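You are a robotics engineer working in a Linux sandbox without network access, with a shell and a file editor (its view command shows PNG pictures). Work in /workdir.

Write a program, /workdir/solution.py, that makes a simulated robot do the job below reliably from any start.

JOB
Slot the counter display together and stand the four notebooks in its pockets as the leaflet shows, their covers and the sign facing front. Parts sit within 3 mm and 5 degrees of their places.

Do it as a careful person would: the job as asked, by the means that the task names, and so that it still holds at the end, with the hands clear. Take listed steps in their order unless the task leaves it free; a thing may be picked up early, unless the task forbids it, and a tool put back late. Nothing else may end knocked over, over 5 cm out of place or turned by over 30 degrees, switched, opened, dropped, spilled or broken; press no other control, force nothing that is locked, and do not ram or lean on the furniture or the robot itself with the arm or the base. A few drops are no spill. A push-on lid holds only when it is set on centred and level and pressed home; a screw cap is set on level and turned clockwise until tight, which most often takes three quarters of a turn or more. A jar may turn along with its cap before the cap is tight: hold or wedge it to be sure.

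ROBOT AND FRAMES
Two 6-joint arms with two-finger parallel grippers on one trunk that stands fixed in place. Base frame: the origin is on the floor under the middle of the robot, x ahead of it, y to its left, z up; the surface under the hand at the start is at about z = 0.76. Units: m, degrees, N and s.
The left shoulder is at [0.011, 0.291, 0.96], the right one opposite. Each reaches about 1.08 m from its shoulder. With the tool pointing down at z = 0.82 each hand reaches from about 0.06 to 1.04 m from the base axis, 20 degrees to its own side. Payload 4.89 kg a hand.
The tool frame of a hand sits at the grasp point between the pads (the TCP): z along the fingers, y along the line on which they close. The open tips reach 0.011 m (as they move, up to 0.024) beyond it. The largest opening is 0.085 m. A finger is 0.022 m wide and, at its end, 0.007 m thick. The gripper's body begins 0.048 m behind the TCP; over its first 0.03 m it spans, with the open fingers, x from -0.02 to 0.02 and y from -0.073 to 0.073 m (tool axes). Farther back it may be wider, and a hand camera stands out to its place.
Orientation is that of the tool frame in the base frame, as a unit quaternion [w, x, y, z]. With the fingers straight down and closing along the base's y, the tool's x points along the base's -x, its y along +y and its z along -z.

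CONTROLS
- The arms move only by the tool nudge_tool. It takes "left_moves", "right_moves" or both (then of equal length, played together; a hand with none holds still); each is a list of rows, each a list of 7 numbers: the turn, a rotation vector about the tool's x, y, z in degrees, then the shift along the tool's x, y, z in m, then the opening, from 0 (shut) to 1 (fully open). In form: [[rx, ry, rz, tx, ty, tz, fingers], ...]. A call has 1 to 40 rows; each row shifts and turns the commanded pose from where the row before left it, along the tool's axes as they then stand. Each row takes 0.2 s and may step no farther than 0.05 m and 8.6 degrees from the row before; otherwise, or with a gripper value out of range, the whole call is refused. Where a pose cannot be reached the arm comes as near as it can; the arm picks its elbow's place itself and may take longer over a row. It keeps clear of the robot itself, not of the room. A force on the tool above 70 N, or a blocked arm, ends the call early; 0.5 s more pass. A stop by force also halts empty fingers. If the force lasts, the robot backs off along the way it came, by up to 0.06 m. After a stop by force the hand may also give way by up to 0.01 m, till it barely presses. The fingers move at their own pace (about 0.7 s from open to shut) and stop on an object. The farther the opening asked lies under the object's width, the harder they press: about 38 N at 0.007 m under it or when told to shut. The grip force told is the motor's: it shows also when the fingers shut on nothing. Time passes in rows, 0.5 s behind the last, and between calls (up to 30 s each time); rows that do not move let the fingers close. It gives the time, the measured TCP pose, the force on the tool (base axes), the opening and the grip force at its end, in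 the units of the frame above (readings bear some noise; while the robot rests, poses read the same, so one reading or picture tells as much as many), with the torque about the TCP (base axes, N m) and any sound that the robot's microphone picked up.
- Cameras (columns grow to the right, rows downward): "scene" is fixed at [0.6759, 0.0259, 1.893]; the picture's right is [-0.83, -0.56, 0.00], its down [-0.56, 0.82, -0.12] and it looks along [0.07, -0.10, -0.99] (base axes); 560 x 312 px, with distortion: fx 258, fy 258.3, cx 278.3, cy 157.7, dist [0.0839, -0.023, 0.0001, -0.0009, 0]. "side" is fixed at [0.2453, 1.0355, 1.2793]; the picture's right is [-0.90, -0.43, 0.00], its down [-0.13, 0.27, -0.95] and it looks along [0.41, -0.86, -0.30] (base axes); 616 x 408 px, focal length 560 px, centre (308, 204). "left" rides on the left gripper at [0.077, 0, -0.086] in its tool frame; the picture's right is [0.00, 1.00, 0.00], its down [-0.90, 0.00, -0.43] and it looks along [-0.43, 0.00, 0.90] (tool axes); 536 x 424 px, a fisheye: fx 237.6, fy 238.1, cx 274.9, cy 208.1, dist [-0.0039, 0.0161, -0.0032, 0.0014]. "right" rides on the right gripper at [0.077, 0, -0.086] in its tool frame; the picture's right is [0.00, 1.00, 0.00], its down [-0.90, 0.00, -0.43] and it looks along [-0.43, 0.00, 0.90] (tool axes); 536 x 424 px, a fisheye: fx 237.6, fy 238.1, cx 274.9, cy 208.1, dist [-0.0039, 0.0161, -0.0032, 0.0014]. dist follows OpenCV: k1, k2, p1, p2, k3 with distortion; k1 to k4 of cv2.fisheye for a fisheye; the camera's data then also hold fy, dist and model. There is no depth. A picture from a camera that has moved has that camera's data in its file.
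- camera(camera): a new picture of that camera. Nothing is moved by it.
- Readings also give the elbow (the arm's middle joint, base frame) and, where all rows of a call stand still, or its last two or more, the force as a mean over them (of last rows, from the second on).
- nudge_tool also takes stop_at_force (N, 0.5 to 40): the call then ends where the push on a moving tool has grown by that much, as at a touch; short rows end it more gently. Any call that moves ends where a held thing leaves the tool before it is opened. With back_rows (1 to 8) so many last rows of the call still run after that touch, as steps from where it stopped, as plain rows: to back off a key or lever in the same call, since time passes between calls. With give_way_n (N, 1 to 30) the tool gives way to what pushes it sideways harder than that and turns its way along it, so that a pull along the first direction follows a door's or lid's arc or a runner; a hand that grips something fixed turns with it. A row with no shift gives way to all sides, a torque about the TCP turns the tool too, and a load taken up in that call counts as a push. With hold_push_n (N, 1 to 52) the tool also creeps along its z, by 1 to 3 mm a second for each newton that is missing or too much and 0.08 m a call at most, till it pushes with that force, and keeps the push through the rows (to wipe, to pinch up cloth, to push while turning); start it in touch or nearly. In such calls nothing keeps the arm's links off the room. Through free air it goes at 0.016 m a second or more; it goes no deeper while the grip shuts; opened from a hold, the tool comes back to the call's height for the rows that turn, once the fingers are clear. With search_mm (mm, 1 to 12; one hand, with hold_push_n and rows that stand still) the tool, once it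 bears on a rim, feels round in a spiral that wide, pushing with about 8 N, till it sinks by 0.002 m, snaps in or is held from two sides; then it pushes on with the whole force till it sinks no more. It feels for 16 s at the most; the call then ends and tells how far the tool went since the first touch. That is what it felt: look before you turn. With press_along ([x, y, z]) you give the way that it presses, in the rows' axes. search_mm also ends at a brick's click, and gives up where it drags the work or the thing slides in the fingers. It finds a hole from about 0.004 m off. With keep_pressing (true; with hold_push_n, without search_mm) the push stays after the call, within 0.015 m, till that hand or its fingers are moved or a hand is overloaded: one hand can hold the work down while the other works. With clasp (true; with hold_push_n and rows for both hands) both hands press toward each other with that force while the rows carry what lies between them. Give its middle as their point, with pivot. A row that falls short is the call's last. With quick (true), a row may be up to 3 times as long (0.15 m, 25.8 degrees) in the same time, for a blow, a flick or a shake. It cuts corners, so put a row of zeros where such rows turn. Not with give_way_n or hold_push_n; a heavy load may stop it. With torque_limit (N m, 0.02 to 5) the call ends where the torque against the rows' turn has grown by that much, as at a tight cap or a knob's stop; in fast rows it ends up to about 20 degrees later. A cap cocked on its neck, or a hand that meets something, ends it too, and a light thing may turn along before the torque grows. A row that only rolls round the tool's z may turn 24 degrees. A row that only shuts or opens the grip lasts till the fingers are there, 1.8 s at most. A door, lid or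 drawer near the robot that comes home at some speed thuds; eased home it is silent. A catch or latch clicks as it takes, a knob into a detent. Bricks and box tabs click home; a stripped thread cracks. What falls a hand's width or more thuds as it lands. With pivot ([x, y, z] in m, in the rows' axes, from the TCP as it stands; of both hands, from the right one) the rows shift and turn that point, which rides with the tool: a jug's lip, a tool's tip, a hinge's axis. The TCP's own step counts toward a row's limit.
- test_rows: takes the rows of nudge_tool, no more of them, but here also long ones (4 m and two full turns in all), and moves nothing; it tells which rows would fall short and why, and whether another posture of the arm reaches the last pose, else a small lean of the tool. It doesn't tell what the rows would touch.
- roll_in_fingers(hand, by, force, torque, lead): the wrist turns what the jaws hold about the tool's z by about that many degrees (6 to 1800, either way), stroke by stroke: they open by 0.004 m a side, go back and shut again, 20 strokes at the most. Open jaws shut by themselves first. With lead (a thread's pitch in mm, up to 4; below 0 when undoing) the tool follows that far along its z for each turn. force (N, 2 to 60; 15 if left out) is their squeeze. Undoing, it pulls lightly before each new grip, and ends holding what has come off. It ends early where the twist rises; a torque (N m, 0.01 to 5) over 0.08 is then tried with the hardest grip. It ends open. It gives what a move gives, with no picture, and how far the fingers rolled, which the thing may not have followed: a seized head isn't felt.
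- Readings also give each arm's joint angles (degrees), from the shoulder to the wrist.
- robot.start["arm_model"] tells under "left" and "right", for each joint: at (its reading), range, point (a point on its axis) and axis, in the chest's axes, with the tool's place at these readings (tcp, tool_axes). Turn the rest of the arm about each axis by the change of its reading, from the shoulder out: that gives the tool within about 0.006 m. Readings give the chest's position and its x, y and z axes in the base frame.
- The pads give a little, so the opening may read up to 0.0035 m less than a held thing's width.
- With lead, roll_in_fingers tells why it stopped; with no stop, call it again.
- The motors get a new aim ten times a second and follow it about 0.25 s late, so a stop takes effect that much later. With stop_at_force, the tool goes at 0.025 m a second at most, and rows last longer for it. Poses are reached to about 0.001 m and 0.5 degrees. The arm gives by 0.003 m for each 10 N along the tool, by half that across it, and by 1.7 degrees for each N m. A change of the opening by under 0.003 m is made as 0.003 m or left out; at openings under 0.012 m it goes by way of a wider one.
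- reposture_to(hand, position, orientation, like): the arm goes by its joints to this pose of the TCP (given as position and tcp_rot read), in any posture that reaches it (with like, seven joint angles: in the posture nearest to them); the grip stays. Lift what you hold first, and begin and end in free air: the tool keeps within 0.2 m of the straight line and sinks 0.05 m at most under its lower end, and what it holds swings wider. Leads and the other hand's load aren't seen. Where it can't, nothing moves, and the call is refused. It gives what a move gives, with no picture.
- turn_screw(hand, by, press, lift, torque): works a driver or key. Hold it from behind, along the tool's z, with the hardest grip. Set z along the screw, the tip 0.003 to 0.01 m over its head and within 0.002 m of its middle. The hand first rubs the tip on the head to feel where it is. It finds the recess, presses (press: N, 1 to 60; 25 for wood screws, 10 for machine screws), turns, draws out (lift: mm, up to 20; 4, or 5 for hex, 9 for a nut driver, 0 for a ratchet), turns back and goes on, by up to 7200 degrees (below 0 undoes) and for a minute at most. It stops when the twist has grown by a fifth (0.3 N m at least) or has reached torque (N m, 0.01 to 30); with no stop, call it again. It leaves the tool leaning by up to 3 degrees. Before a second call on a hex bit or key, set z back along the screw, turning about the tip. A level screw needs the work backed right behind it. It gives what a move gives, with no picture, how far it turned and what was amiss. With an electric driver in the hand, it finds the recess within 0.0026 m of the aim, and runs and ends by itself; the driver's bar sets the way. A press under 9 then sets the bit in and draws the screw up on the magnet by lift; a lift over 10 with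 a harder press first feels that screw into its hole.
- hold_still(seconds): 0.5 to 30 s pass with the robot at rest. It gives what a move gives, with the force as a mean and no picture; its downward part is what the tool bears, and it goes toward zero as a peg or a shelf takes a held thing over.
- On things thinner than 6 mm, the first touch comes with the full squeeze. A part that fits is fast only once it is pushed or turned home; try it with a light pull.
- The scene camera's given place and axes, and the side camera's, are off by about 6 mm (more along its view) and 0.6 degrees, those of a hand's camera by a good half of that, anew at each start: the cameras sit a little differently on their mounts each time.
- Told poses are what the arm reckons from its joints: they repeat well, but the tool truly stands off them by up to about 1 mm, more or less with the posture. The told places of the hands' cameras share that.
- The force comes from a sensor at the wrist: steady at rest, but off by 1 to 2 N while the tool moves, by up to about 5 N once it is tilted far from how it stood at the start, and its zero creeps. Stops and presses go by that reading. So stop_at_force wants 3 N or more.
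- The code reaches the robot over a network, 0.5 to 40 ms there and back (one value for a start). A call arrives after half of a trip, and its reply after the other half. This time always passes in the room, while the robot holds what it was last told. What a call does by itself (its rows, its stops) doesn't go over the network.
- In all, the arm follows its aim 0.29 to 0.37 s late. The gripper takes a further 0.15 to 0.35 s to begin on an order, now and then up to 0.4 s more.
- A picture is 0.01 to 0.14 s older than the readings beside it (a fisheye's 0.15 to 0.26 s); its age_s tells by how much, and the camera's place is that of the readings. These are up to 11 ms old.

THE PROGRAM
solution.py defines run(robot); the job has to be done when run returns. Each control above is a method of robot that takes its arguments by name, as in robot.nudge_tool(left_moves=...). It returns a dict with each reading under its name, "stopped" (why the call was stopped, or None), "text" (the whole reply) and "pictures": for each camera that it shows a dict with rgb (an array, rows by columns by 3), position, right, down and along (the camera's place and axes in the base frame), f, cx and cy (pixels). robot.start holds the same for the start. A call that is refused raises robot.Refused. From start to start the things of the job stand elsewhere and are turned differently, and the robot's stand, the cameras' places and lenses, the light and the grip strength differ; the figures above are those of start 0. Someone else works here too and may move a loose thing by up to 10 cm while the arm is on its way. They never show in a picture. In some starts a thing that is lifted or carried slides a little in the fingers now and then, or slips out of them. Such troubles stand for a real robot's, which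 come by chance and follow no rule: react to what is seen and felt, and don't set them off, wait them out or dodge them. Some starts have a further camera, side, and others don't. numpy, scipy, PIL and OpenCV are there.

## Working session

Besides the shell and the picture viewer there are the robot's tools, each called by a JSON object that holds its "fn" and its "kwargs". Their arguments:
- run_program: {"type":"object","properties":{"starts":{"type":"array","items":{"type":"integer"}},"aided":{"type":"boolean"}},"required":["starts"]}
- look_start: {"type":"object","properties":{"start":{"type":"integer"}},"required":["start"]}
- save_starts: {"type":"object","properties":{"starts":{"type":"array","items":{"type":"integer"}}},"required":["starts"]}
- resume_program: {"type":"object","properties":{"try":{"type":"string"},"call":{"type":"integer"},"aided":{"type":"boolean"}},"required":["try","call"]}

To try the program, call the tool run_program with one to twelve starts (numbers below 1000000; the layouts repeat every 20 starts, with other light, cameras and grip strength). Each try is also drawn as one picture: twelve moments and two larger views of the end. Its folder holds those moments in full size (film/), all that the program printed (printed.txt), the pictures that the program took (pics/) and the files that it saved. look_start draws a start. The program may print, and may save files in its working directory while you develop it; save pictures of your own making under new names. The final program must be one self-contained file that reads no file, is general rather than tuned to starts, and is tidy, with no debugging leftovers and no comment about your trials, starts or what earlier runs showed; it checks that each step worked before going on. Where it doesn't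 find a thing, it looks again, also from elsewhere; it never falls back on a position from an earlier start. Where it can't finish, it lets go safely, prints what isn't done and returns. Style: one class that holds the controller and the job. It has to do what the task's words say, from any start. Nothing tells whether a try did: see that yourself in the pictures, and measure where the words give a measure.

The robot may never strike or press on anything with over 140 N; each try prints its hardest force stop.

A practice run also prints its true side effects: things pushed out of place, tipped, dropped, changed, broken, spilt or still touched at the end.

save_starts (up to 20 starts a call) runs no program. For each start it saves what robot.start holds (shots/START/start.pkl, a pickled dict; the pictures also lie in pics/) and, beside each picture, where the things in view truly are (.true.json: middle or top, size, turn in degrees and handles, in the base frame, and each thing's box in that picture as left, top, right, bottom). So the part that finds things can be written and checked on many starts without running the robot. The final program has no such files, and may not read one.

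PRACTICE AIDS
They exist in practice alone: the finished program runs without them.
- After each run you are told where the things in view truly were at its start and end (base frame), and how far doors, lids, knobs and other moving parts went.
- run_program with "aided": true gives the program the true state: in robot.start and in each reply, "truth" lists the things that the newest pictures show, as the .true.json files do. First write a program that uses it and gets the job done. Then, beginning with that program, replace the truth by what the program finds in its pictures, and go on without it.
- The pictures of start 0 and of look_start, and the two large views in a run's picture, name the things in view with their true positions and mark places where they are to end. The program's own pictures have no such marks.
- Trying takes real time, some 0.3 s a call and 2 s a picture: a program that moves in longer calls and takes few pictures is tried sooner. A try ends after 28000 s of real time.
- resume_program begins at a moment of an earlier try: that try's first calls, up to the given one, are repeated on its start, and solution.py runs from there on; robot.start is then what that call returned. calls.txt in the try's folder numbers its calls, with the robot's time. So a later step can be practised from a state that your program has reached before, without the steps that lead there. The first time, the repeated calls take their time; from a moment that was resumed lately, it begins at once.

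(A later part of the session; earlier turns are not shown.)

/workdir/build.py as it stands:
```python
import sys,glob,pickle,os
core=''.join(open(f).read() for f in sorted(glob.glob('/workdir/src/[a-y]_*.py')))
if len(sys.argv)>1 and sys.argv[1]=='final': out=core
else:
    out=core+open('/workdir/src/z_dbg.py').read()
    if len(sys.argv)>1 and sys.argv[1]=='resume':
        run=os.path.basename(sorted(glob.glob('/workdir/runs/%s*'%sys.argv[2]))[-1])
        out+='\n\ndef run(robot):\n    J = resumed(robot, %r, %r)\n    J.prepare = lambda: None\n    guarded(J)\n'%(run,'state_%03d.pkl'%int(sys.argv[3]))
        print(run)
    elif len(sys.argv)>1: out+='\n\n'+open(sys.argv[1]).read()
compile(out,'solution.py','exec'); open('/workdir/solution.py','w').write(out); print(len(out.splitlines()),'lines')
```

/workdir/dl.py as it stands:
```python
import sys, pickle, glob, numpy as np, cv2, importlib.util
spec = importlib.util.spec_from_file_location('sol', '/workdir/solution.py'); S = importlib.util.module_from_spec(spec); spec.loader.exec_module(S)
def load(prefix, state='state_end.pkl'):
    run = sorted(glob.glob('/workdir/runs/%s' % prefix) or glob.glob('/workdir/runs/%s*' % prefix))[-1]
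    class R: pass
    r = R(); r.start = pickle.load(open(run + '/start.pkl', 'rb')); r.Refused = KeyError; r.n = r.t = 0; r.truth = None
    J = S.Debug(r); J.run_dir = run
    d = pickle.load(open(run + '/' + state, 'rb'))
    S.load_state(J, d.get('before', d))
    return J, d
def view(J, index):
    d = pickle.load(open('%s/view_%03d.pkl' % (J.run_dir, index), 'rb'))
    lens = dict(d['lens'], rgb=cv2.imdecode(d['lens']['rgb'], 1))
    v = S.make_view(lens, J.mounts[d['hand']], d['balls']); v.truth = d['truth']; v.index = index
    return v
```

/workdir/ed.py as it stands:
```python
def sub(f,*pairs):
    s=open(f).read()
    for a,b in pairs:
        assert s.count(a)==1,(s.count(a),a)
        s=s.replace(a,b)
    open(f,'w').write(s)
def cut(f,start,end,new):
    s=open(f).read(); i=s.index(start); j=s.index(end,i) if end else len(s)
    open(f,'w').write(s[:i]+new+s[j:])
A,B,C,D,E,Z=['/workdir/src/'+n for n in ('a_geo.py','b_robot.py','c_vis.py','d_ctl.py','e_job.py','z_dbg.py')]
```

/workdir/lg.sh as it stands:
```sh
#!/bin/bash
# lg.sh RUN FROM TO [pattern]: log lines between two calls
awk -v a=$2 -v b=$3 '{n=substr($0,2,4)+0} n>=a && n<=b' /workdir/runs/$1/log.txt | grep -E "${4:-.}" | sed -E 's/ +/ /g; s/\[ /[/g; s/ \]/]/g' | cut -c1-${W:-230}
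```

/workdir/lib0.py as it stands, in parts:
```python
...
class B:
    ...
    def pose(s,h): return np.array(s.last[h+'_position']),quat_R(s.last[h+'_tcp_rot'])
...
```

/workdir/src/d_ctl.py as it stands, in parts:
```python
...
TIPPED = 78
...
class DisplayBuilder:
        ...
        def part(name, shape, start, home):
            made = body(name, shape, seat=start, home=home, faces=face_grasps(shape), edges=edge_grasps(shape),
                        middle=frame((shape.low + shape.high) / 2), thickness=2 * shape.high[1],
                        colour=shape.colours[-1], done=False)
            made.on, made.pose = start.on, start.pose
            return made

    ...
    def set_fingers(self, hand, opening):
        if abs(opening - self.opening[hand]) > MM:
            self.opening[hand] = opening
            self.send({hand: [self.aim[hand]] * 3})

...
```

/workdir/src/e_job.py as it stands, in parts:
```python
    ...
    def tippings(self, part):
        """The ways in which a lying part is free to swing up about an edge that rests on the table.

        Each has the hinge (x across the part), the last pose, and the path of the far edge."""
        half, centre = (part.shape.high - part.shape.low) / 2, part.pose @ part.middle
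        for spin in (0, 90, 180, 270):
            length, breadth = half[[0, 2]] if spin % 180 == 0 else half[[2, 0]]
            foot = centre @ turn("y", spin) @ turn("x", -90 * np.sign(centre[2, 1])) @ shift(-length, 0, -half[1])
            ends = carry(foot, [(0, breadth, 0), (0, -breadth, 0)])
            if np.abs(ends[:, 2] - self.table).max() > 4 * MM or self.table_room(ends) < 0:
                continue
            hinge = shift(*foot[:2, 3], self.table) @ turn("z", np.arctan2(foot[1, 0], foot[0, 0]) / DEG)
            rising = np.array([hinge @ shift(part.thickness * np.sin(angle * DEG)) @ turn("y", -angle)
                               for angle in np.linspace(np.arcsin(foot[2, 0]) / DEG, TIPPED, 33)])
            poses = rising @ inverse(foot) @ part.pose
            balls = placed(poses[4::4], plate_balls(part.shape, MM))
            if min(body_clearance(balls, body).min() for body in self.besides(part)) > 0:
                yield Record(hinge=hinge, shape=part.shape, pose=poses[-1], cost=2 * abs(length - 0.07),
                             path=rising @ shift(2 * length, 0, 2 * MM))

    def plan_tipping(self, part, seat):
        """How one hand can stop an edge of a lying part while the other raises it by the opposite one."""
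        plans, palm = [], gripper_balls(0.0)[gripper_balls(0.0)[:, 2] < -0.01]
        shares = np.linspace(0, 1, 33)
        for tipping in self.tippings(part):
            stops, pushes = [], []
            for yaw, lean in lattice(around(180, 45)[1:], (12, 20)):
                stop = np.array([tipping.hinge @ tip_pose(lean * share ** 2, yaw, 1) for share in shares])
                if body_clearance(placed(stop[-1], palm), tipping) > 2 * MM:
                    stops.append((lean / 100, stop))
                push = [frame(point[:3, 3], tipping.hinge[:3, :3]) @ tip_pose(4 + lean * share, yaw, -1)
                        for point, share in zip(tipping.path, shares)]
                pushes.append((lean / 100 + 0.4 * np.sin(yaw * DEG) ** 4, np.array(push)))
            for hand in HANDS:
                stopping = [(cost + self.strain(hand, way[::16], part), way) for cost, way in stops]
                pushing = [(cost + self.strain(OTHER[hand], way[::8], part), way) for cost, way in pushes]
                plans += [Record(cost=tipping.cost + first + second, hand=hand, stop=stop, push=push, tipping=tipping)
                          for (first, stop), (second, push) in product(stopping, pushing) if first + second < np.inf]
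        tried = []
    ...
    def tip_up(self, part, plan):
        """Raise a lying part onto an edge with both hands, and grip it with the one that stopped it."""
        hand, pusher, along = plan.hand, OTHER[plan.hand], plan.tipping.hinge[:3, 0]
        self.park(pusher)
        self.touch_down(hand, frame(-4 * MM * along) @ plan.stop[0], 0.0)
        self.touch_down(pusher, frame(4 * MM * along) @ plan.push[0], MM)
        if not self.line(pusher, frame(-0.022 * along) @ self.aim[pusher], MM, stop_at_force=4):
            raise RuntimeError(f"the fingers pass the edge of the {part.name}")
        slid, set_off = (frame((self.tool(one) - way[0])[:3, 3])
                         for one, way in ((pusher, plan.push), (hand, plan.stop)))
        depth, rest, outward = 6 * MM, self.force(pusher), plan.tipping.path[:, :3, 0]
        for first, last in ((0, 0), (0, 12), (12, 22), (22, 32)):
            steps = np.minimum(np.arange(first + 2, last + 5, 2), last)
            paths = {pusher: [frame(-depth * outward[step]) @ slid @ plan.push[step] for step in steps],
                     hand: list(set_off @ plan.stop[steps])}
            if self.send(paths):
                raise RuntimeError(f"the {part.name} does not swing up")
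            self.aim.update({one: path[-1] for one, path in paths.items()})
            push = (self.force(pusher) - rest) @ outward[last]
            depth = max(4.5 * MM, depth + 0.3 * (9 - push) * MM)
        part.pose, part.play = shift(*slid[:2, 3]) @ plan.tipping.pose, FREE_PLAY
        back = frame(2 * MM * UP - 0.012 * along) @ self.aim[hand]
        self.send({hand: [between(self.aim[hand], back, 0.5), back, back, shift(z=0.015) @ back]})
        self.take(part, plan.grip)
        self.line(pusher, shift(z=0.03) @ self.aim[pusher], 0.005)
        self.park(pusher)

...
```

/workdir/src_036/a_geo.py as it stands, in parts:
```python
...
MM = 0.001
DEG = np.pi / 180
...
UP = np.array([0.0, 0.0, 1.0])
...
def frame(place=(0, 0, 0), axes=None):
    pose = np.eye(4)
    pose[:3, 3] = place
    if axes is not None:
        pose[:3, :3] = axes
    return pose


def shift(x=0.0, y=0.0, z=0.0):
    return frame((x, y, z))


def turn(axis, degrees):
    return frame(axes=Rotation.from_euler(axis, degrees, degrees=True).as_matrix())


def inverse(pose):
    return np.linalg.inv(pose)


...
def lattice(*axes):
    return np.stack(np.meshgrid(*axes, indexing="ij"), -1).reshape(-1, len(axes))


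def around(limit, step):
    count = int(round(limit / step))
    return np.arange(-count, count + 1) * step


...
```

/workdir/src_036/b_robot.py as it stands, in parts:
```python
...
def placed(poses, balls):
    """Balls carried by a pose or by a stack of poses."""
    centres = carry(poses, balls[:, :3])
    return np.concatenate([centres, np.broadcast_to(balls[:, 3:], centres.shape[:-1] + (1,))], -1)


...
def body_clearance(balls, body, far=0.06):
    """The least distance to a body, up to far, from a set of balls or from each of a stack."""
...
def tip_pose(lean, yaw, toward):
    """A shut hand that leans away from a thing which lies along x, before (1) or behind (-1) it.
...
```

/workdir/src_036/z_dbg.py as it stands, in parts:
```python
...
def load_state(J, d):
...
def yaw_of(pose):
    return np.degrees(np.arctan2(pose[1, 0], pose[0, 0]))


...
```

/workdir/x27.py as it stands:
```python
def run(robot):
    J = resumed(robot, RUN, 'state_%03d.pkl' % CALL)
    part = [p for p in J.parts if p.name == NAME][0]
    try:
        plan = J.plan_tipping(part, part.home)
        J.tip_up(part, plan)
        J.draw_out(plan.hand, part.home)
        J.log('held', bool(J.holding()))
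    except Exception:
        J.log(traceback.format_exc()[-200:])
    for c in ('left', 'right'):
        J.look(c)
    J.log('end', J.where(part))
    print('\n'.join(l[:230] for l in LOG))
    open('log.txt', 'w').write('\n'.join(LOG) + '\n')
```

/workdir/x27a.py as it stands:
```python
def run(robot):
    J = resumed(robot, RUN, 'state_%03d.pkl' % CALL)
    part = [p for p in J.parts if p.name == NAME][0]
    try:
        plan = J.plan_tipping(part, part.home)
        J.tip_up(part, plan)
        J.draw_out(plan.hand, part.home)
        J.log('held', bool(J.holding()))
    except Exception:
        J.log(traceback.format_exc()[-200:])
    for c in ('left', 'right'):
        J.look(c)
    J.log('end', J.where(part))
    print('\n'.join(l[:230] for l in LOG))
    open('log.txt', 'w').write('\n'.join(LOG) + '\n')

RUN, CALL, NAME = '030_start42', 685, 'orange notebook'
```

```bash
cd /workdir && W=260 ./lg.sh 036_start42 680 720 | head -40
```

```text
[685 0s] !!! tip_up right along [-0.17 0.98 0.] cost 0.42 final False
[693 2057s] touch_down right [-0.27 0.61 1.13] [0.8 -0.7 -0.3]
[700 2090s] touch_down left [0.49 0.32 0.95] [-0.5 -1.6 -0.6]
[702 2094s] arc left [0. 6.8 0.7] [615.7 16.9 784.9] ([0.625, -0.043, 0.764], 90, -80.0, [0.76, 0.767])
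[702 2094s] arc right [1.9 -7.7 0.4] [635.5 -101.4 784.4] ([0.625, -0.043, 0.764], 90, -80.0, [0.76, 0.767])
[703 2096s] arc left [-0.2 5.1 2.] [616.7 9.1 826.8] ([0.626, -0.048, 0.785], 90, -80.0, [0.76, 0.81])
[703 2096s] arc right [3. -4.8 -0.2] [635.8 -101.7 784.5] ([0.626, -0.048, 0.785], 90, -80.0, [0.76, 0.81])
[704 2098s] arc left [-1.8 8.8 10.9] [621.5 -11.3 856.7] ([0.628, -0.058, 0.8], 90, -81.0, [0.762, 0.838])
[704 2098s] arc right [2.6 -7.2 -2.8] [636.4 -105.3 785.4] ([0.628, -0.058, 0.8], 90, -81.0, [0.762, 0.838])
[705 2100s] arc left [1.3 -0.8 2.] stopped in row 7 (left hand): the force on the too [625.2 -44.1 872.5] ([0.631, -0.068, 0.806], 90, -81.0, [0.76, 0.852])
[705 2100s] arc right [0.5 -1.7 0.3] stopped in row 7 (left hand): the force on the too [637.2 -106.8 788.1] ([0.631, -0.068, 0.806], 90, -81.0, [0.76, 0.852])
[705 2100s] (part, plan)
[707 2100s] end ([0.631, -0.068, 0.806], 90, -81.0, [0.76, 0.851])
```

```bash
cd /workdir && cat > e3.py <<'EOF'
from ed import *
sub(E,('''        for first, last in ((0, 0), (0, 12), (12, 22), (22, 32)):
            steps = np.minimum(np.arange(first + 2, last + 5, 2), last)
''','''        for first, last, pace in ((0, 0, 2), (0, 12, 2), (12, 20, 2), (20, 26, 1), (26, 32, 1)):
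            steps = np.minimum(np.arange(first + pace, last + 2 * pace + 1, pace), last)
'''))
EOF
python3 e3.py; cp x27.py x27a.py; echo "RUN, CALL, NAME = '030_start42', 685, 'orange notebook'" >> x27a.py; python3 build.py x27a.py; cat runs/036_start42/printed.txt | head -3 | cut -c1-300
```

```text
2612 lines
[685    0s] !!! tip_up right along [-0.17  0.98  0.  ] cost 0.42 final False
[693 2057s] touch_down right [-0.27  0.61  1.13] [ 0.8 -0.7 -0.3]
[700 2090s] touch_down left [0.49 0.32 0.95] [-0.5 -1.6 -0.6]
```

{"fn": "resume_program", "kwargs": {"try": "030_start42", "call": 685, "aided": true}}

```text
start 42: the program ran to its end; ended at 2122 s after 30 calls; force stops 0; side effects: none; picture: runs/040_start42/film.png
truly, at the start (base frame, m): plywood cheek middle [0.782, -0.276, 0.816], turned -127.0 degrees; plywood cheek middle [0.758, -0.308, 0.816], turned -127.0 degrees; plywood cheek middle [0.734, -0.34, 0.816], turned -127.0 degrees; low cross panel middle [0.717, 0.218, 0.795], turned -83.0 degrees; medium cross panel middle [0.767, 0.224, 0.808], turned -83.0 degrees; tall cross panel middle [0.816, 0.229, 0.82], turned -83.0 degrees; display sign middle [0.863, 0.235, 0.881], turned -83.0 degrees; green display notebook middle [0.662, -0.452, 0.841], turned -98.0 degrees; purple display notebook middle [0.712, -0.459, 0.841], turned -98.0 degrees; red display notebook middle [0.761, -0.466, 0.841], turned -98.0 degrees; orange display notebook middle [0.811, -0.472, 0.841], turned -98.0 degrees; notebook holder middle [0.737, -0.462, 0.781], turned -98.0 degrees; cheek holder middle [0.758, -0.308, 0.773], turned -127.0 degrees
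truly, at the end (base frame, m): plywood cheek middle [0.8, 0.022, 0.812], turned -90.0 degrees; plywood cheek middle [0.801, -0.081, 0.812], turned -90.0 degrees; plywood cheek middle [0.801, -0.184, 0.812], turned -90.0 degrees; low cross panel middle [0.769, -0.081, 0.808], turned -90.0 degrees; medium cross panel middle [0.785, -0.081, 0.82], turned -90.0 degrees; tall cross panel middle [0.801, -0.081, 0.833], turned -90.0 degrees; display sign middle [0.717, 0.218, 0.88], turned -83.0 degrees; green display notebook middle [0.778, -0.132, 0.853], turned -90.0 degrees; purple display notebook middle [0.795, -0.132, 0.883], turned -90.0 degrees; red display notebook middle [0.778, -0.029, 0.853], turned -90.0 degrees; orange display notebook middle [0.628, -0.043, 0.764], turned -81.0 degrees; display base middle [0.801, -0.08, 0.785], turned -90.0 degrees; cheek holder middle [0.758, -0.308, 0.773], turned -127.0 degrees; panel holder middle [0.791, 0.226, 0.775], turned -83.0 degrees; notebook holder middle [0.737, -0.462, 0.781], turned -98.0 degrees
[685    0s] !!! tip_up right along [-0.17  0.98  0.  ] cost 0.42 final False
[692 2054s] touch_down right [0.03 0.01 1.03] [ 0.4 -0.7  0.3]
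[697 2084s] touch_down left [ 0.49 -0.08  1.15] [ 0.7 -0.8 -0.1]
[699 2088s]   arc left [-0.8  6.2  1. ]  [615.9  16.2 784.6] ([0.625, -0.044, 0.764], 90, -80.0, [0.76, 0.767])
[699 2088s]   arc right [ 0.8 -5.7  0.1]  [ 636.5 -102.1  784.5] ([0.625, -0.044, 0.764], 90, -80.0, [0.76, 0.767])
[700 2090s]   arc left [-1.2  4.8  2.2]  [617.4   8.9 826.4] ([0.626, -0.048, 0.785], 90, -81.0, [0.76, 0.809])
[700 2090s]   arc right [ 1.6 -6.3 -1.7]  [ 636.1 -102.2  784.6] ([0.626, -0.048, 0.785], 90, -81.0, [0.76, 0.809])
[701 2092s]   arc left [-1.6  9.4  8.3]  [620.5  -6.5 850.8] ([0.628, -0.056, 0.797], 90, -81.0, [0.761, 0.832])
[701 2092s]   arc right [ 2.3 -7.1 -3.5]  [ 636.6 -104.8  785.2] ([0.628, -0.056, 0.797], 90, -81.0, [0.761, 0.832])
[702 2094s]   arc left [-0.7  8.1 14.9]  [624.  -23.5 866.8] ([0.629, -0.064, 0.806], 90, -82.0, [0.764, 0.849])
[702 2094s]   arc right [ 3.  -7.2 -3.5]  [ 637.  -107.3  785.8] ([0.629, -0.064, 0.806], 90, -82.0, [0.764, 0.849])
[703 2096s]   arc left [-1.6  7.1 21.5]  [627.5 -43.5 878.3] ([0.632, -0.075, 0.814], 91, -83.0, [0.768, 0.861])
[703 2096s]   arc right [  6.2 -10.4  -5. ]  [ 637.5 -110.2  785.9] ([0.632, -0.075, 0.814], 91, -83.0, [0.768, 0.861])
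[704 2097s]   send right 4 {} err [ 6.78 -4.21  8.04] [0.66 1.47 0.4 ] F [  3.2 -14.7 -26.4] gap 0.0  []
[704 2097s] take right faces F [-2.6 12.1 24.8] [  3.2 -14.7 -26.4]
[705 2099s]   send right 3 {} err [-5.96  4.27 -8.44] [-0.08 -1.54 -0.01] F [ 0.  -1.1 -0.1] gap 20.0  []
[708 2111s] sight False orange notebook [-0.  0.  0.] [-0. -0. -0.] match 0.16 sup 0.37 vs truth [  2.99 -29.44  41.55] yaw 1.0 tilt 90 case 1
[713 2122s] missed gap 20.0
[713 2122s] ip(part, plan)
    ~~~~~~~~~~~~^^^^^^^^^^^^
  File "solution.py", line 1626, in grip
    raise RuntimeError(f"the fingers missed the {part.name}")
RuntimeError: the fingers missed the orange notebook

[715 2122s] end ([0.628, -0.043, 0.764], 90, -81.0, [0.76, 0.767])
```

```bash
cd /workdir && cat t_tp.py | head -50; cat t_resc.py | head -60; grep -h "tip_up" runs/030*/log.txt | cut -c1-150
```

```text
from dl import *
for run,c in (('022_start9','case_015_trace.pkl'),('024_start13','case_070_trace.pkl')):
    J,d=load(run,c); S.load_state(J,d['after']); part=[p for p in J.parts if p.name==d['body']][0]
    pt=J.plan_tipping(part,part.home); H=S.inverse(pt.tipping.hinge)
    for n,w in (('stop',pt.stop),('push',pt.push)): print(run,n,'x',(H@w[0])[:3,0],'z end',(H@w[-1])[:3,2],(H@w[0])[:3,3]*1000)
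from dl import *
import os,time
B=S.DisplayBuilder
def desc(p,pl):
    if not pl.hand: return 'none'
    g=pl.grasp
    return '%s %s z%s c%.1f final %s'%(pl.hand,(g[:3,3]/S.MM).round(),g[:3,2],pl.cost,pl.final)
for f in sorted(sum([glob.glob('runs/%s*/case_*_trace.pkl'%a) if ':' not in a else glob.glob('runs/%s*/case_%03d_trace.pkl'%(a.split(':')[0],int(a.split(':')[1]))) for a in sys.argv[1:]],[])):
    run,c=f.split('/')[1:]
    J,d=load(run,c); part=[p for p in J.parts if p.name==d['body']][0]
    cache=f.replace('.pkl','.pose')
    J.bodies=J.besides(part)
    if os.path.exists(cache): part.pose=pickle.load(open(cache,'rb')); J.bodies.append(part)
    else:
        V=[view(J,i) for i in d['views']]
        ok=B.hunt(J,V,part,np.r_[d['spot'][:2],J.table]); pickle.dump(part.pose,open(cache,'wb'))
    part.on=None; seat=part.home
    print('==',run,c[5:8],part.name,(part.pose@part.middle)[:3,3],'normal',part.pose[:3,1],'up',part.pose[:3,2],'base',J.base.pose[:2,3])
    t=time.time(); pl=J.plan_grasp(part,seat); print('  face',desc(part,pl),'%.1fs'%(time.time()-t))
    t=time.time(); pe=J.choose_grasp(part,part.edges,[(part.pose,S.LIFT)]); print('  edge',desc(part,pe),'%.1fs'%(time.time()-t))
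    t=time.time(); pt=J.plan_tipping(part,seat); print('  tip',pt and (pt.hand,pt.tipping.hinge[:3,0],round(pt.cost,2),desc(part,pt.grip)),'%.1fs'%(time.time()-t))
    t=time.time(); pd=J.plan_slide(part); print('  slide',pd and (pd.hand,pd.start[:3,3],pd.start[:3,2],pd.step,pd.press),'%.1fs'%(time.time()-t))
    for name,p in (('face',pl),('edge',pe),('tip',pt and pt.grip)):
        if not p or not p.hand: continue
        for k in range(3):
            if p.final: break
            J.held={h:None for h in S.HANDS}
            J.held[p.hand]=S.Record(part=part,grasp=p.grasp,pose=S.inverse(p.grasp),width=p.kind.width,final=False)
            t=time.time()
            try: p=J.plan_hand_over(p.hand,seat)
            except LookupError as e: print('    ',name,e,'%.1fs'%(time.time()-t)); break
            print('    ',name,'over',desc(part,p),'%.1fs'%(time.time()-t))
        J.held={h:None for h in S.HANDS}
    sys.stdout.flush()
[195  502s] !!! tip_up right along [0.03 1.   0.  ] cost 0.97 final True
[685 2017s] !!! tip_up right along [-0.17  0.98  0.  ] cost 0.42 final False
[734 2188s] !!! tip_up right along [-0.17  0.99  0.  ] cost 0.42 final False
[783 2360s] !!! tip_up right along [-0.16  0.99  0.  ] cost 0.42 final False
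[830 2529s] !!! tip_up right along [-0.19  0.98  0.  ] cost 0.41 final False
[857 2653s] !!! tip_up right along [-0.19  0.98  0.  ] cost 0.41 final False
```

```bash
cd /workdir && cat > e4.py <<'EOF'
from ed import *
sub(E,('''            for yaw, lean in lattice(around(180, 45)[1:], (12, 20)):
                stop = np.array([tipping.hinge @ tip_pose(lean * share ** 2, yaw, 1) for share in shares])
                if body_clearance(placed(stop[-1], palm), tipping) > 2 * MM:
                    stops.append((lean / 100, stop))
''','''            for yaw, lean in lattice(around(180, 45)[1:], (12, 20)):
                stop = np.array([tipping.hinge @ tip_pose((lean - 4) * share ** 2, yaw, 1) for share in shares])
                if body_clearance(placed(stop[-1], palm), tipping) > 2 * MM:
                    stops.append((lean / 20 + (yaw % 180 > 0), stop))
'''),
('''        back = frame(2 * MM * UP - 0.012 * along) @ self.aim[hand]
''','''        if abs(along @ self.aim[hand][:3, 1]) < 0.2:
            self.set_fingers(hand, part.faces.opening)
        back = frame(2 * MM * UP - 0.012 * along) @ self.aim[hand]
'''))
EOF
python3 e4.py; python3 build.py x27a.py; cat > t_tp.py <<'EOF'
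from dl import *
import time
for f in sorted(sum([glob.glob('runs/%s*/case_*_trace.pkl'%a) for a in sys.argv[1:]],[])):
    run,c=f.split('/')[1:]
    J,d=load(run,c); S.load_state(J,d['after']); part=[p for p in J.parts if p.name==d['body']][0]
    if all(b is not part for b in J.bodies) or abs(part.pose[2,1])<0.95: continue
    part.on=None; t=time.time()
    pt=J.plan_tipping(part,part.home)
    if not pt: print(run,c,part.name,'none %.0fs'%(time.time()-t),flush=True); continue
    H=S.inverse(pt.tipping.hinge)
    print(run,c,part.name,'cost %.2f'%pt.cost,'len %.0f'%((H@pt.tipping.path[0])[0,3]*1000),*['%s yaw %.0f lean %.0f'%(n,S.yaw_of(H@w[0]@S.DOWN),np.degrees(np.arcsin((H@w[-1])[0,2]))) for n,w in (('stop',pt.stop),('push',pt.push))],'%.0fs'%(time.time()-t),flush=True)
EOF
export OMP_NUM_THREADS=1; timeout 550 python3 t_tp.py 030_start40 030_start41 030_start43 027 > v/a.txt 2>&1 & timeout 550 python3 t_tp.py 030_start42 024 > v/b.txt 2>&1; wait; cat v/a.txt v/b.txt
```

```text
2614 lines
027_start9 case_016_trace.pkl left cheek none 0s
027_start9 case_021_trace.pkl left cheek cost 1.39 len 92 stop yaw 0 lean 16 push yaw -45 lean -24 2s
027_start9 case_033_trace.pkl medium panel cost 1.33 len 236 stop yaw -0 lean 16 push yaw 180 lean -16 1s
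027_start9 case_043_trace.pkl tall panel cost 1.33 len 236 stop yaw 0 lean 16 push yaw 180 lean -16 1s
027_start9 case_055_trace.pkl sign none 0s
027_start9 case_056_trace.pkl sign none 0s
027_start9 case_057_trace.pkl sign none 0s
030_start41 case_036_trace.pkl low panel cost 2.17 len 236 stop yaw 0 lean 16 push yaw 180 lean -16 1s
030_start41 case_040_trace.pkl low panel none 0s
030_start43 case_036_trace.pkl medium panel none 0s
030_start43 case_039_trace.pkl medium panel cost 1.31 len 229 stop yaw -0 lean 16 push yaw -0 lean -16 0s
024_start13 case_070_trace.pkl red notebook cost 1.33 len 146 stop yaw -0 lean 16 push yaw 135 lean -16 1s
024_start13 case_074_trace.pkl red notebook cost 1.29 len 146 stop yaw 0 lean 16 push yaw 45 lean -16 1s
024_start13 case_078_trace.pkl red notebook cost 1.31 len 146 stop yaw -0 lean 16 push yaw 135 lean -16 1s
024_start13 case_082_trace.pkl red notebook cost 1.34 len 146 stop yaw 0 lean 16 push yaw 45 lean -16 2s
024_start19 case_022_trace.pkl middle cheek none 0s
030_start42 case_036_trace.pkl middle cheek cost 1.27 len 96 stop yaw -0 lean 16 push yaw 45 lean -16 2s
030_start42 case_140_trace.pkl orange notebook cost 1.31 len 94 stop yaw 0 lean 16 push yaw 135 lean -16 2s
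030_start42 case_144_trace.pkl orange notebook cost 1.31 len 94 stop yaw 0 lean 16 push yaw 135 lean -16 2s
030_start42 case_148_trace.pkl orange notebook cost 1.31 len 94 stop yaw 0 lean 16 push yaw 135 lean -16 1s
030_start42 case_152_trace.pkl orange notebook cost 1.31 len 94 stop yaw 0 lean 16 push yaw 135 lean -16 2s
030_start42 case_155_trace.pkl orange notebook cost 1.31 len 94 stop yaw -0 lean 16 push yaw 135 lean -16 2s
```

```bash
cd /workdir && sed -i 's/tip_pose((lean - 4) \* share \*\* 2, yaw, 1)/tip_pose(lean * share ** 2, yaw, 1)/; s/lattice(around(180, 45)\[1:\], (12, 20))/lattice(around(180, 45)[1:], (12, 16, 20))/' src/e_job.py && python3 build.py x27a.py && export OMP_NUM_THREADS=1 && timeout 550 python3 t_tp.py 030_start42 024_start13 030_start41| cut -d' ' -f1,3-
```

```text
2614 lines
024_start13 red notebook cost 0.92 len 146 stop yaw -0 lean 12 push yaw 135 lean -16 2s
024_start13 red notebook cost 0.89 len 146 stop yaw 0 lean 12 push yaw 45 lean -16 2s
024_start13 red notebook cost 0.91 len 146 stop yaw -0 lean 12 push yaw 135 lean -16 1s
024_start13 red notebook cost 0.94 len 146 stop yaw 0 lean 12 push yaw 45 lean -16 2s
030_start41 low panel cost 1.77 len 236 stop yaw 0 lean 12 push yaw 180 lean -16 1s
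030_start41 low panel none 1s
030_start42 middle cheek cost 1.07 len 96 stop yaw -0 lean 16 push yaw 45 lean -16 2s
030_start42 orange notebook cost 0.99 len 94 stop yaw 0 lean 12 push yaw 135 lean -24 1s
030_start42 orange notebook cost 0.99 len 94 stop yaw 0 lean 12 push yaw 135 lean -24 1s
030_start42 orange notebook cost 0.99 len 94 stop yaw 0 lean 12 push yaw 135 lean -24 1s
030_start42 orange notebook cost 0.99 len 94 stop yaw 0 lean 12 push yaw 45 lean -24 1s
030_start42 orange notebook cost 0.99 len 94 stop yaw -0 lean 12 push yaw 45 lean -24 1s
```

{"fn": "resume_program", "kwargs": {"try": "030_start42", "call": 685, "aided": true}}

```text
start 42: the program ran to its end; ended at 2111 s after 30 calls; force stops 0; side effects: none; picture: runs/041_start42/film.png
truly, at the start (base frame, m): plywood cheek middle [0.782, -0.276, 0.816], turned -127.0 degrees; plywood cheek middle [0.758, -0.308, 0.816], turned -127.0 degrees; plywood cheek middle [0.734, -0.34, 0.816], turned -127.0 degrees; low cross panel middle [0.717, 0.218, 0.795], turned -83.0 degrees; medium cross panel middle [0.767, 0.224, 0.808], turned -83.0 degrees; tall cross panel middle [0.816, 0.229, 0.82], turned -83.0 degrees; display sign middle [0.863, 0.235, 0.881], turned -83.0 degrees; green display notebook middle [0.662, -0.452, 0.841], turned -98.0 degrees; purple display notebook middle [0.712, -0.459, 0.841], turned -98.0 degrees; red display notebook middle [0.761, -0.466, 0.841], turned -98.0 degrees; orange display notebook middle [0.811, -0.472, 0.841], turned -98.0 degrees; notebook holder middle [0.737, -0.462, 0.781], turned -98.0 degrees; cheek holder middle [0.758, -0.308, 0.773], turned -127.0 degrees
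truly, at the end (base frame, m): plywood cheek middle [0.8, 0.022, 0.812], turned -90.0 degrees; plywood cheek middle [0.801, -0.081, 0.812], turned -90.0 degrees; plywood cheek middle [0.801, -0.184, 0.812], turned -90.0 degrees; low cross panel middle [0.769, -0.081, 0.808], turned -90.0 degrees; medium cross panel middle [0.785, -0.081, 0.82], turned -90.0 degrees; tall cross panel middle [0.801, -0.081, 0.833], turned -90.0 degrees; display sign middle [0.717, 0.218, 0.88], turned -83.0 degrees; green display notebook middle [0.778, -0.132, 0.853], turned -90.0 degrees; purple display notebook middle [0.795, -0.132, 0.883], turned -90.0 degrees; red display notebook middle [0.778, -0.029, 0.853], turned -90.0 degrees; orange display notebook middle [0.621, -0.016, 0.764], turned -82.0 degrees; display base middle [0.801, -0.08, 0.785], turned -90.0 degrees; panel holder middle [0.791, 0.226, 0.775], turned -83.0 degrees; cheek holder middle [0.758, -0.308, 0.773], turned -127.0 degrees
[685    0s] !!! tip_up left along [ 0.17 -0.98  0.  ] cost 0.99 final False
[690 2037s] touch_down left [-0.2  -0.74  0.63] [ 0.5 -1.   0.1]
[696 2067s] touch_down right [0.74 0.04 1.61] [ 0.4 -0.7  0.1]
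[698 2071s]   arc right [ 1.6 -8.2  0.1]  [635.  -87.7 785.5] ([0.623, -0.029, 0.764], 90, -79.0, [0.76, 0.767])
[698 2071s]   arc left [-1.5  6.2  0.7]  [612.9  28.5 783.8] ([0.623, -0.029, 0.764], 90, -79.0, [0.76, 0.767])
[699 2073s]   arc right [ 2.5 -6.7  3.1]  [633.4 -80.5 827.1] ([0.622, -0.025, 0.785], 90, -79.0, [0.76, 0.81])
[699 2073s]   arc left [-2.6  5.9  0.6]  [613.2  29.2 783.9] ([0.622, -0.025, 0.785], 90, -79.0, [0.76, 0.81])
[700 2075s]   arc right [  2.9 -11.2   8.6]  [631.9 -65.6 850.2] ([0.621, -0.016, 0.798], 90, -78.0, [0.761, 0.834])
[700 2075s]   arc left [-1.3  6.4  0.8]  [612.8  31.6 784.4] ([0.621, -0.016, 0.798], 90, -78.0, [0.761, 0.834])
[701 2077s]   arc right [  2.2 -11.6  14.6]  [629.3 -49.9 864.4] ([0.62, -0.008, 0.806], 91, -77.0, [0.763, 0.849])
[701 2077s]   arc left [-1.2  7.3  0.3]  [612.9  32.7 784.7] ([0.62, -0.008, 0.806], 91, -77.0, [0.763, 0.849])
[702 2079s]   arc right [-2.  -9.  13.6]  [624.  -30.3 870.6] ([0.62, -0.004, 0.805], 90, -77.0, [0.76, 0.849])
[702 2079s]   arc left [0.3 2.5 0. ]  [612.2  32.7 785.9] ([0.62, -0.004, 0.805], 90, -77.0, [0.76, 0.849])
[704 2082s] take left faces F [ 0.5 -1.2  0. ] [ 0.5 -1.8  0.1]
[708 2099s] sight False orange notebook [-0.  0.  0.] [-0.  0.  0.] match 0.17 sup 0.27 vs truth [-2.75 19.58 41.55] yaw 2.0 tilt 90 case 1
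[713 2111s] missed gap 20.0
[713 2111s] ip(part, plan)
    ~~~~~~~~~~~~^^^^^^^^^^^^
  File "solution.py", line 1626, in grip
    raise RuntimeError(f"the fingers missed the {part.name}")
RuntimeError: the fingers missed the orange notebook

[715 2111s] end ([0.621, -0.016, 0.764], 90, -82.0, [0.76, 0.767])
```

```bash
cd /workdir && cat > e5.py <<'EOF'
from ed import *
sub(E,('''        for first, last, pace in ((0, 0, 2), (0, 12, 2), (12, 20, 2), (20, 26, 1), (26, 32, 1)):
            steps = np.minimum(np.arange(first + pace, last + 2 * pace + 1, pace), last)
''','''        for first, last in ((0, 0), (0, 12), (12, 22), (22, 32)):
            steps = np.minimum(np.arange(first + 2, last + 5, 2), last)
'''),
('''        Each has the hinge (x across the part), the last pose, and the path of the far edge."""''',
'''        Each has the hinge (x across the part), the last pose, the path of the far edge, and the
        heights of a finger tip that goes down with the near edge, so that this stays on the table."""'''),
('''            rising = np.array([hinge @ shift(part.thickness * np.sin(angle * DEG)) @ turn("y", -angle)
                               for angle in np.linspace(np.arcsin(foot[2, 0]) / DEG, TIPPED, 33)])
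''','''            angles = np.linspace(np.arcsin(foot[2, 0]), TIPPED * DEG, 33)
            rising = np.array([hinge @ shift(part.thickness * np.sin(angle)) @ turn("y", -angle / DEG)
                               for angle in angles])
'''),
('''                             path=rising @ shift(2 * length, 0, 2 * MM))''','''                             path=rising @ shift(2 * length, 0, 2 * MM),
                             heights=np.maximum(0, part.thickness * np.cos(angles) - 3.5 * MM))'''),
('''                stop = np.array([tipping.hinge @ tip_pose(lean * share ** 2, yaw, 1) for share in shares])
''','''                stop = np.array([tipping.hinge @ shift(z=height) @ tip_pose(lean * share ** 2, yaw, 1)
                                 for height, share in zip(tipping.heights, shares)])
'''),
('''@ plan.stop[0], 0.0)''','''@ plan.stop[0], plan.tipping.heights[0])'''))
EOF
python3 e5.py; python3 build.py x27a.py
```

```text
2618 lines
```

{"fn": "resume_program", "kwargs": {"try": "030_start42", "call": 685, "aided": true}}

```text
start 42: the program ran to its end; ended at 2125 s after 33 calls; force stops 0; side effects: display orange is still touched; picture: runs/042_start42/film.png
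truly, at the start (base frame, m): plywood cheek middle [0.782, -0.276, 0.816], turned -127.0 degrees; plywood cheek middle [0.758, -0.308, 0.816], turned -127.0 degrees; plywood cheek middle [0.734, -0.34, 0.816], turned -127.0 degrees; low cross panel middle [0.717, 0.218, 0.795], turned -83.0 degrees; medium cross panel middle [0.767, 0.224, 0.808], turned -83.0 degrees; tall cross panel middle [0.816, 0.229, 0.82], turned -83.0 degrees; display sign middle [0.863, 0.235, 0.881], turned -83.0 degrees; green display notebook middle [0.662, -0.452, 0.841], turned -98.0 degrees; purple display notebook middle [0.712, -0.459, 0.841], turned -98.0 degrees; red display notebook middle [0.761, -0.466, 0.841], turned -98.0 degrees; orange display notebook middle [0.811, -0.472, 0.841], turned -98.0 degrees; notebook holder middle [0.737, -0.462, 0.781], turned -98.0 degrees; cheek holder middle [0.758, -0.308, 0.773], turned -127.0 degrees
truly, at the end (base frame, m): plywood cheek middle [0.8, 0.022, 0.812], turned -90.0 degrees; plywood cheek middle [0.801, -0.081, 0.812], turned -90.0 degrees; plywood cheek middle [0.801, -0.184, 0.812], turned -90.0 degrees; low cross panel middle [0.769, -0.081, 0.808], turned -90.0 degrees; medium cross panel middle [0.785, -0.081, 0.82], turned -90.0 degrees; tall cross panel middle [0.801, -0.081, 0.833], turned -90.0 degrees; display sign middle [0.717, 0.218, 0.88], turned -83.0 degrees; green display notebook middle [0.778, -0.132, 0.853], turned -90.0 degrees; purple display notebook middle [0.795, -0.132, 0.883], turned -90.0 degrees; red display notebook middle [0.778, -0.029, 0.853], turned -90.0 degrees; orange display notebook middle [0.617, 0.004, 0.915], turned -79.0 degrees; display base middle [0.801, -0.08, 0.785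], turned -90.0 degrees; panel holder middle [0.791, 0.226, 0.775], turned -83.0 degrees; cheek holder middle [0.758, -0.308, 0.773], turned -127.0 degrees
[685    0s] !!! tip_up left along [ 0.17 -0.98  0.  ] cost 0.99 final False
[690 2038s] touch_down left [-0.3  -0.74  0.23] [ 0.3 -1.1 -0.9]
[696 2068s] touch_down right [0.14 0.34 1.61] [ 0.3  0.  -0.5]
[698 2072s]   arc right [ 1.5 -8.4  0.1]  [634.6 -87.6 785.8] ([0.623, -0.029, 0.764], 90, -80.0, [0.76, 0.767])
[698 2072s]   arc left [-1.3  7.1 -0.1]  [613.   28.6 786.3] ([0.623, -0.029, 0.764], 90, -80.0, [0.76, 0.767])
[699 2074s]   arc right [ 1.6 -6.8  1.8]  [633.4 -80.3 827.5] ([0.623, -0.025, 0.785], 90, -79.0, [0.76, 0.811])
[699 2074s]   arc left [-1.2  5.6 -0.9]  [613.4  29.4 785.3] ([0.623, -0.025, 0.785], 90, -79.0, [0.76, 0.811])
[700 2076s]   arc right [ 1.4 -9.4  8.9]  [630.5 -59.9 854.1] ([0.621, -0.013, 0.799], 90, -78.0, [0.76, 0.838])
[700 2076s]   arc left [-0.9  7.9  0.2]  [612.3  32.1 784.6] ([0.621, -0.013, 0.799], 90, -78.0, [0.76, 0.838])
[701 2078s]   arc right [ 0.6 -6.  14.9]  [624.4 -29.1 869.4] ([0.618, 0.003, 0.806], 90, -78.0, [0.76, 0.853])
[701 2078s]   arc left [0.7 4.  0.9]  [612.3  33.5 785.3] ([0.618, 0.003, 0.806], 90, -78.0, [0.76, 0.853])
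[703 2081s] take left faces F [ 0.3 -2.1  0. ] [ 1.5 -5.5 14.1]
[707 2098s] sight True orange notebook [-3.14 -1.54  1.12] [ 0.95  0.31 -0.26] match 0.60 sup 0.54 vs truth [ 0.48  2.81 -3.2 ] yaw -3.5 tilt 90 case 1
[710 2106s] grip left x 0 z -136 lean -120 flip 1 gap 7.2 force 20.6 final False
[716 2124s] draw_out True dF [ 0.2 -0.2 -0.8]
[716 2124s] held True
[718 2124s] end ([0.617, 0.004, 0.915], 90, -79.0, [0.869, 0.962])
```

```bash
cd /workdir && python3 build.py && rm -rf src_043 && cp -r src src_043
```

```text
2599 lines
```

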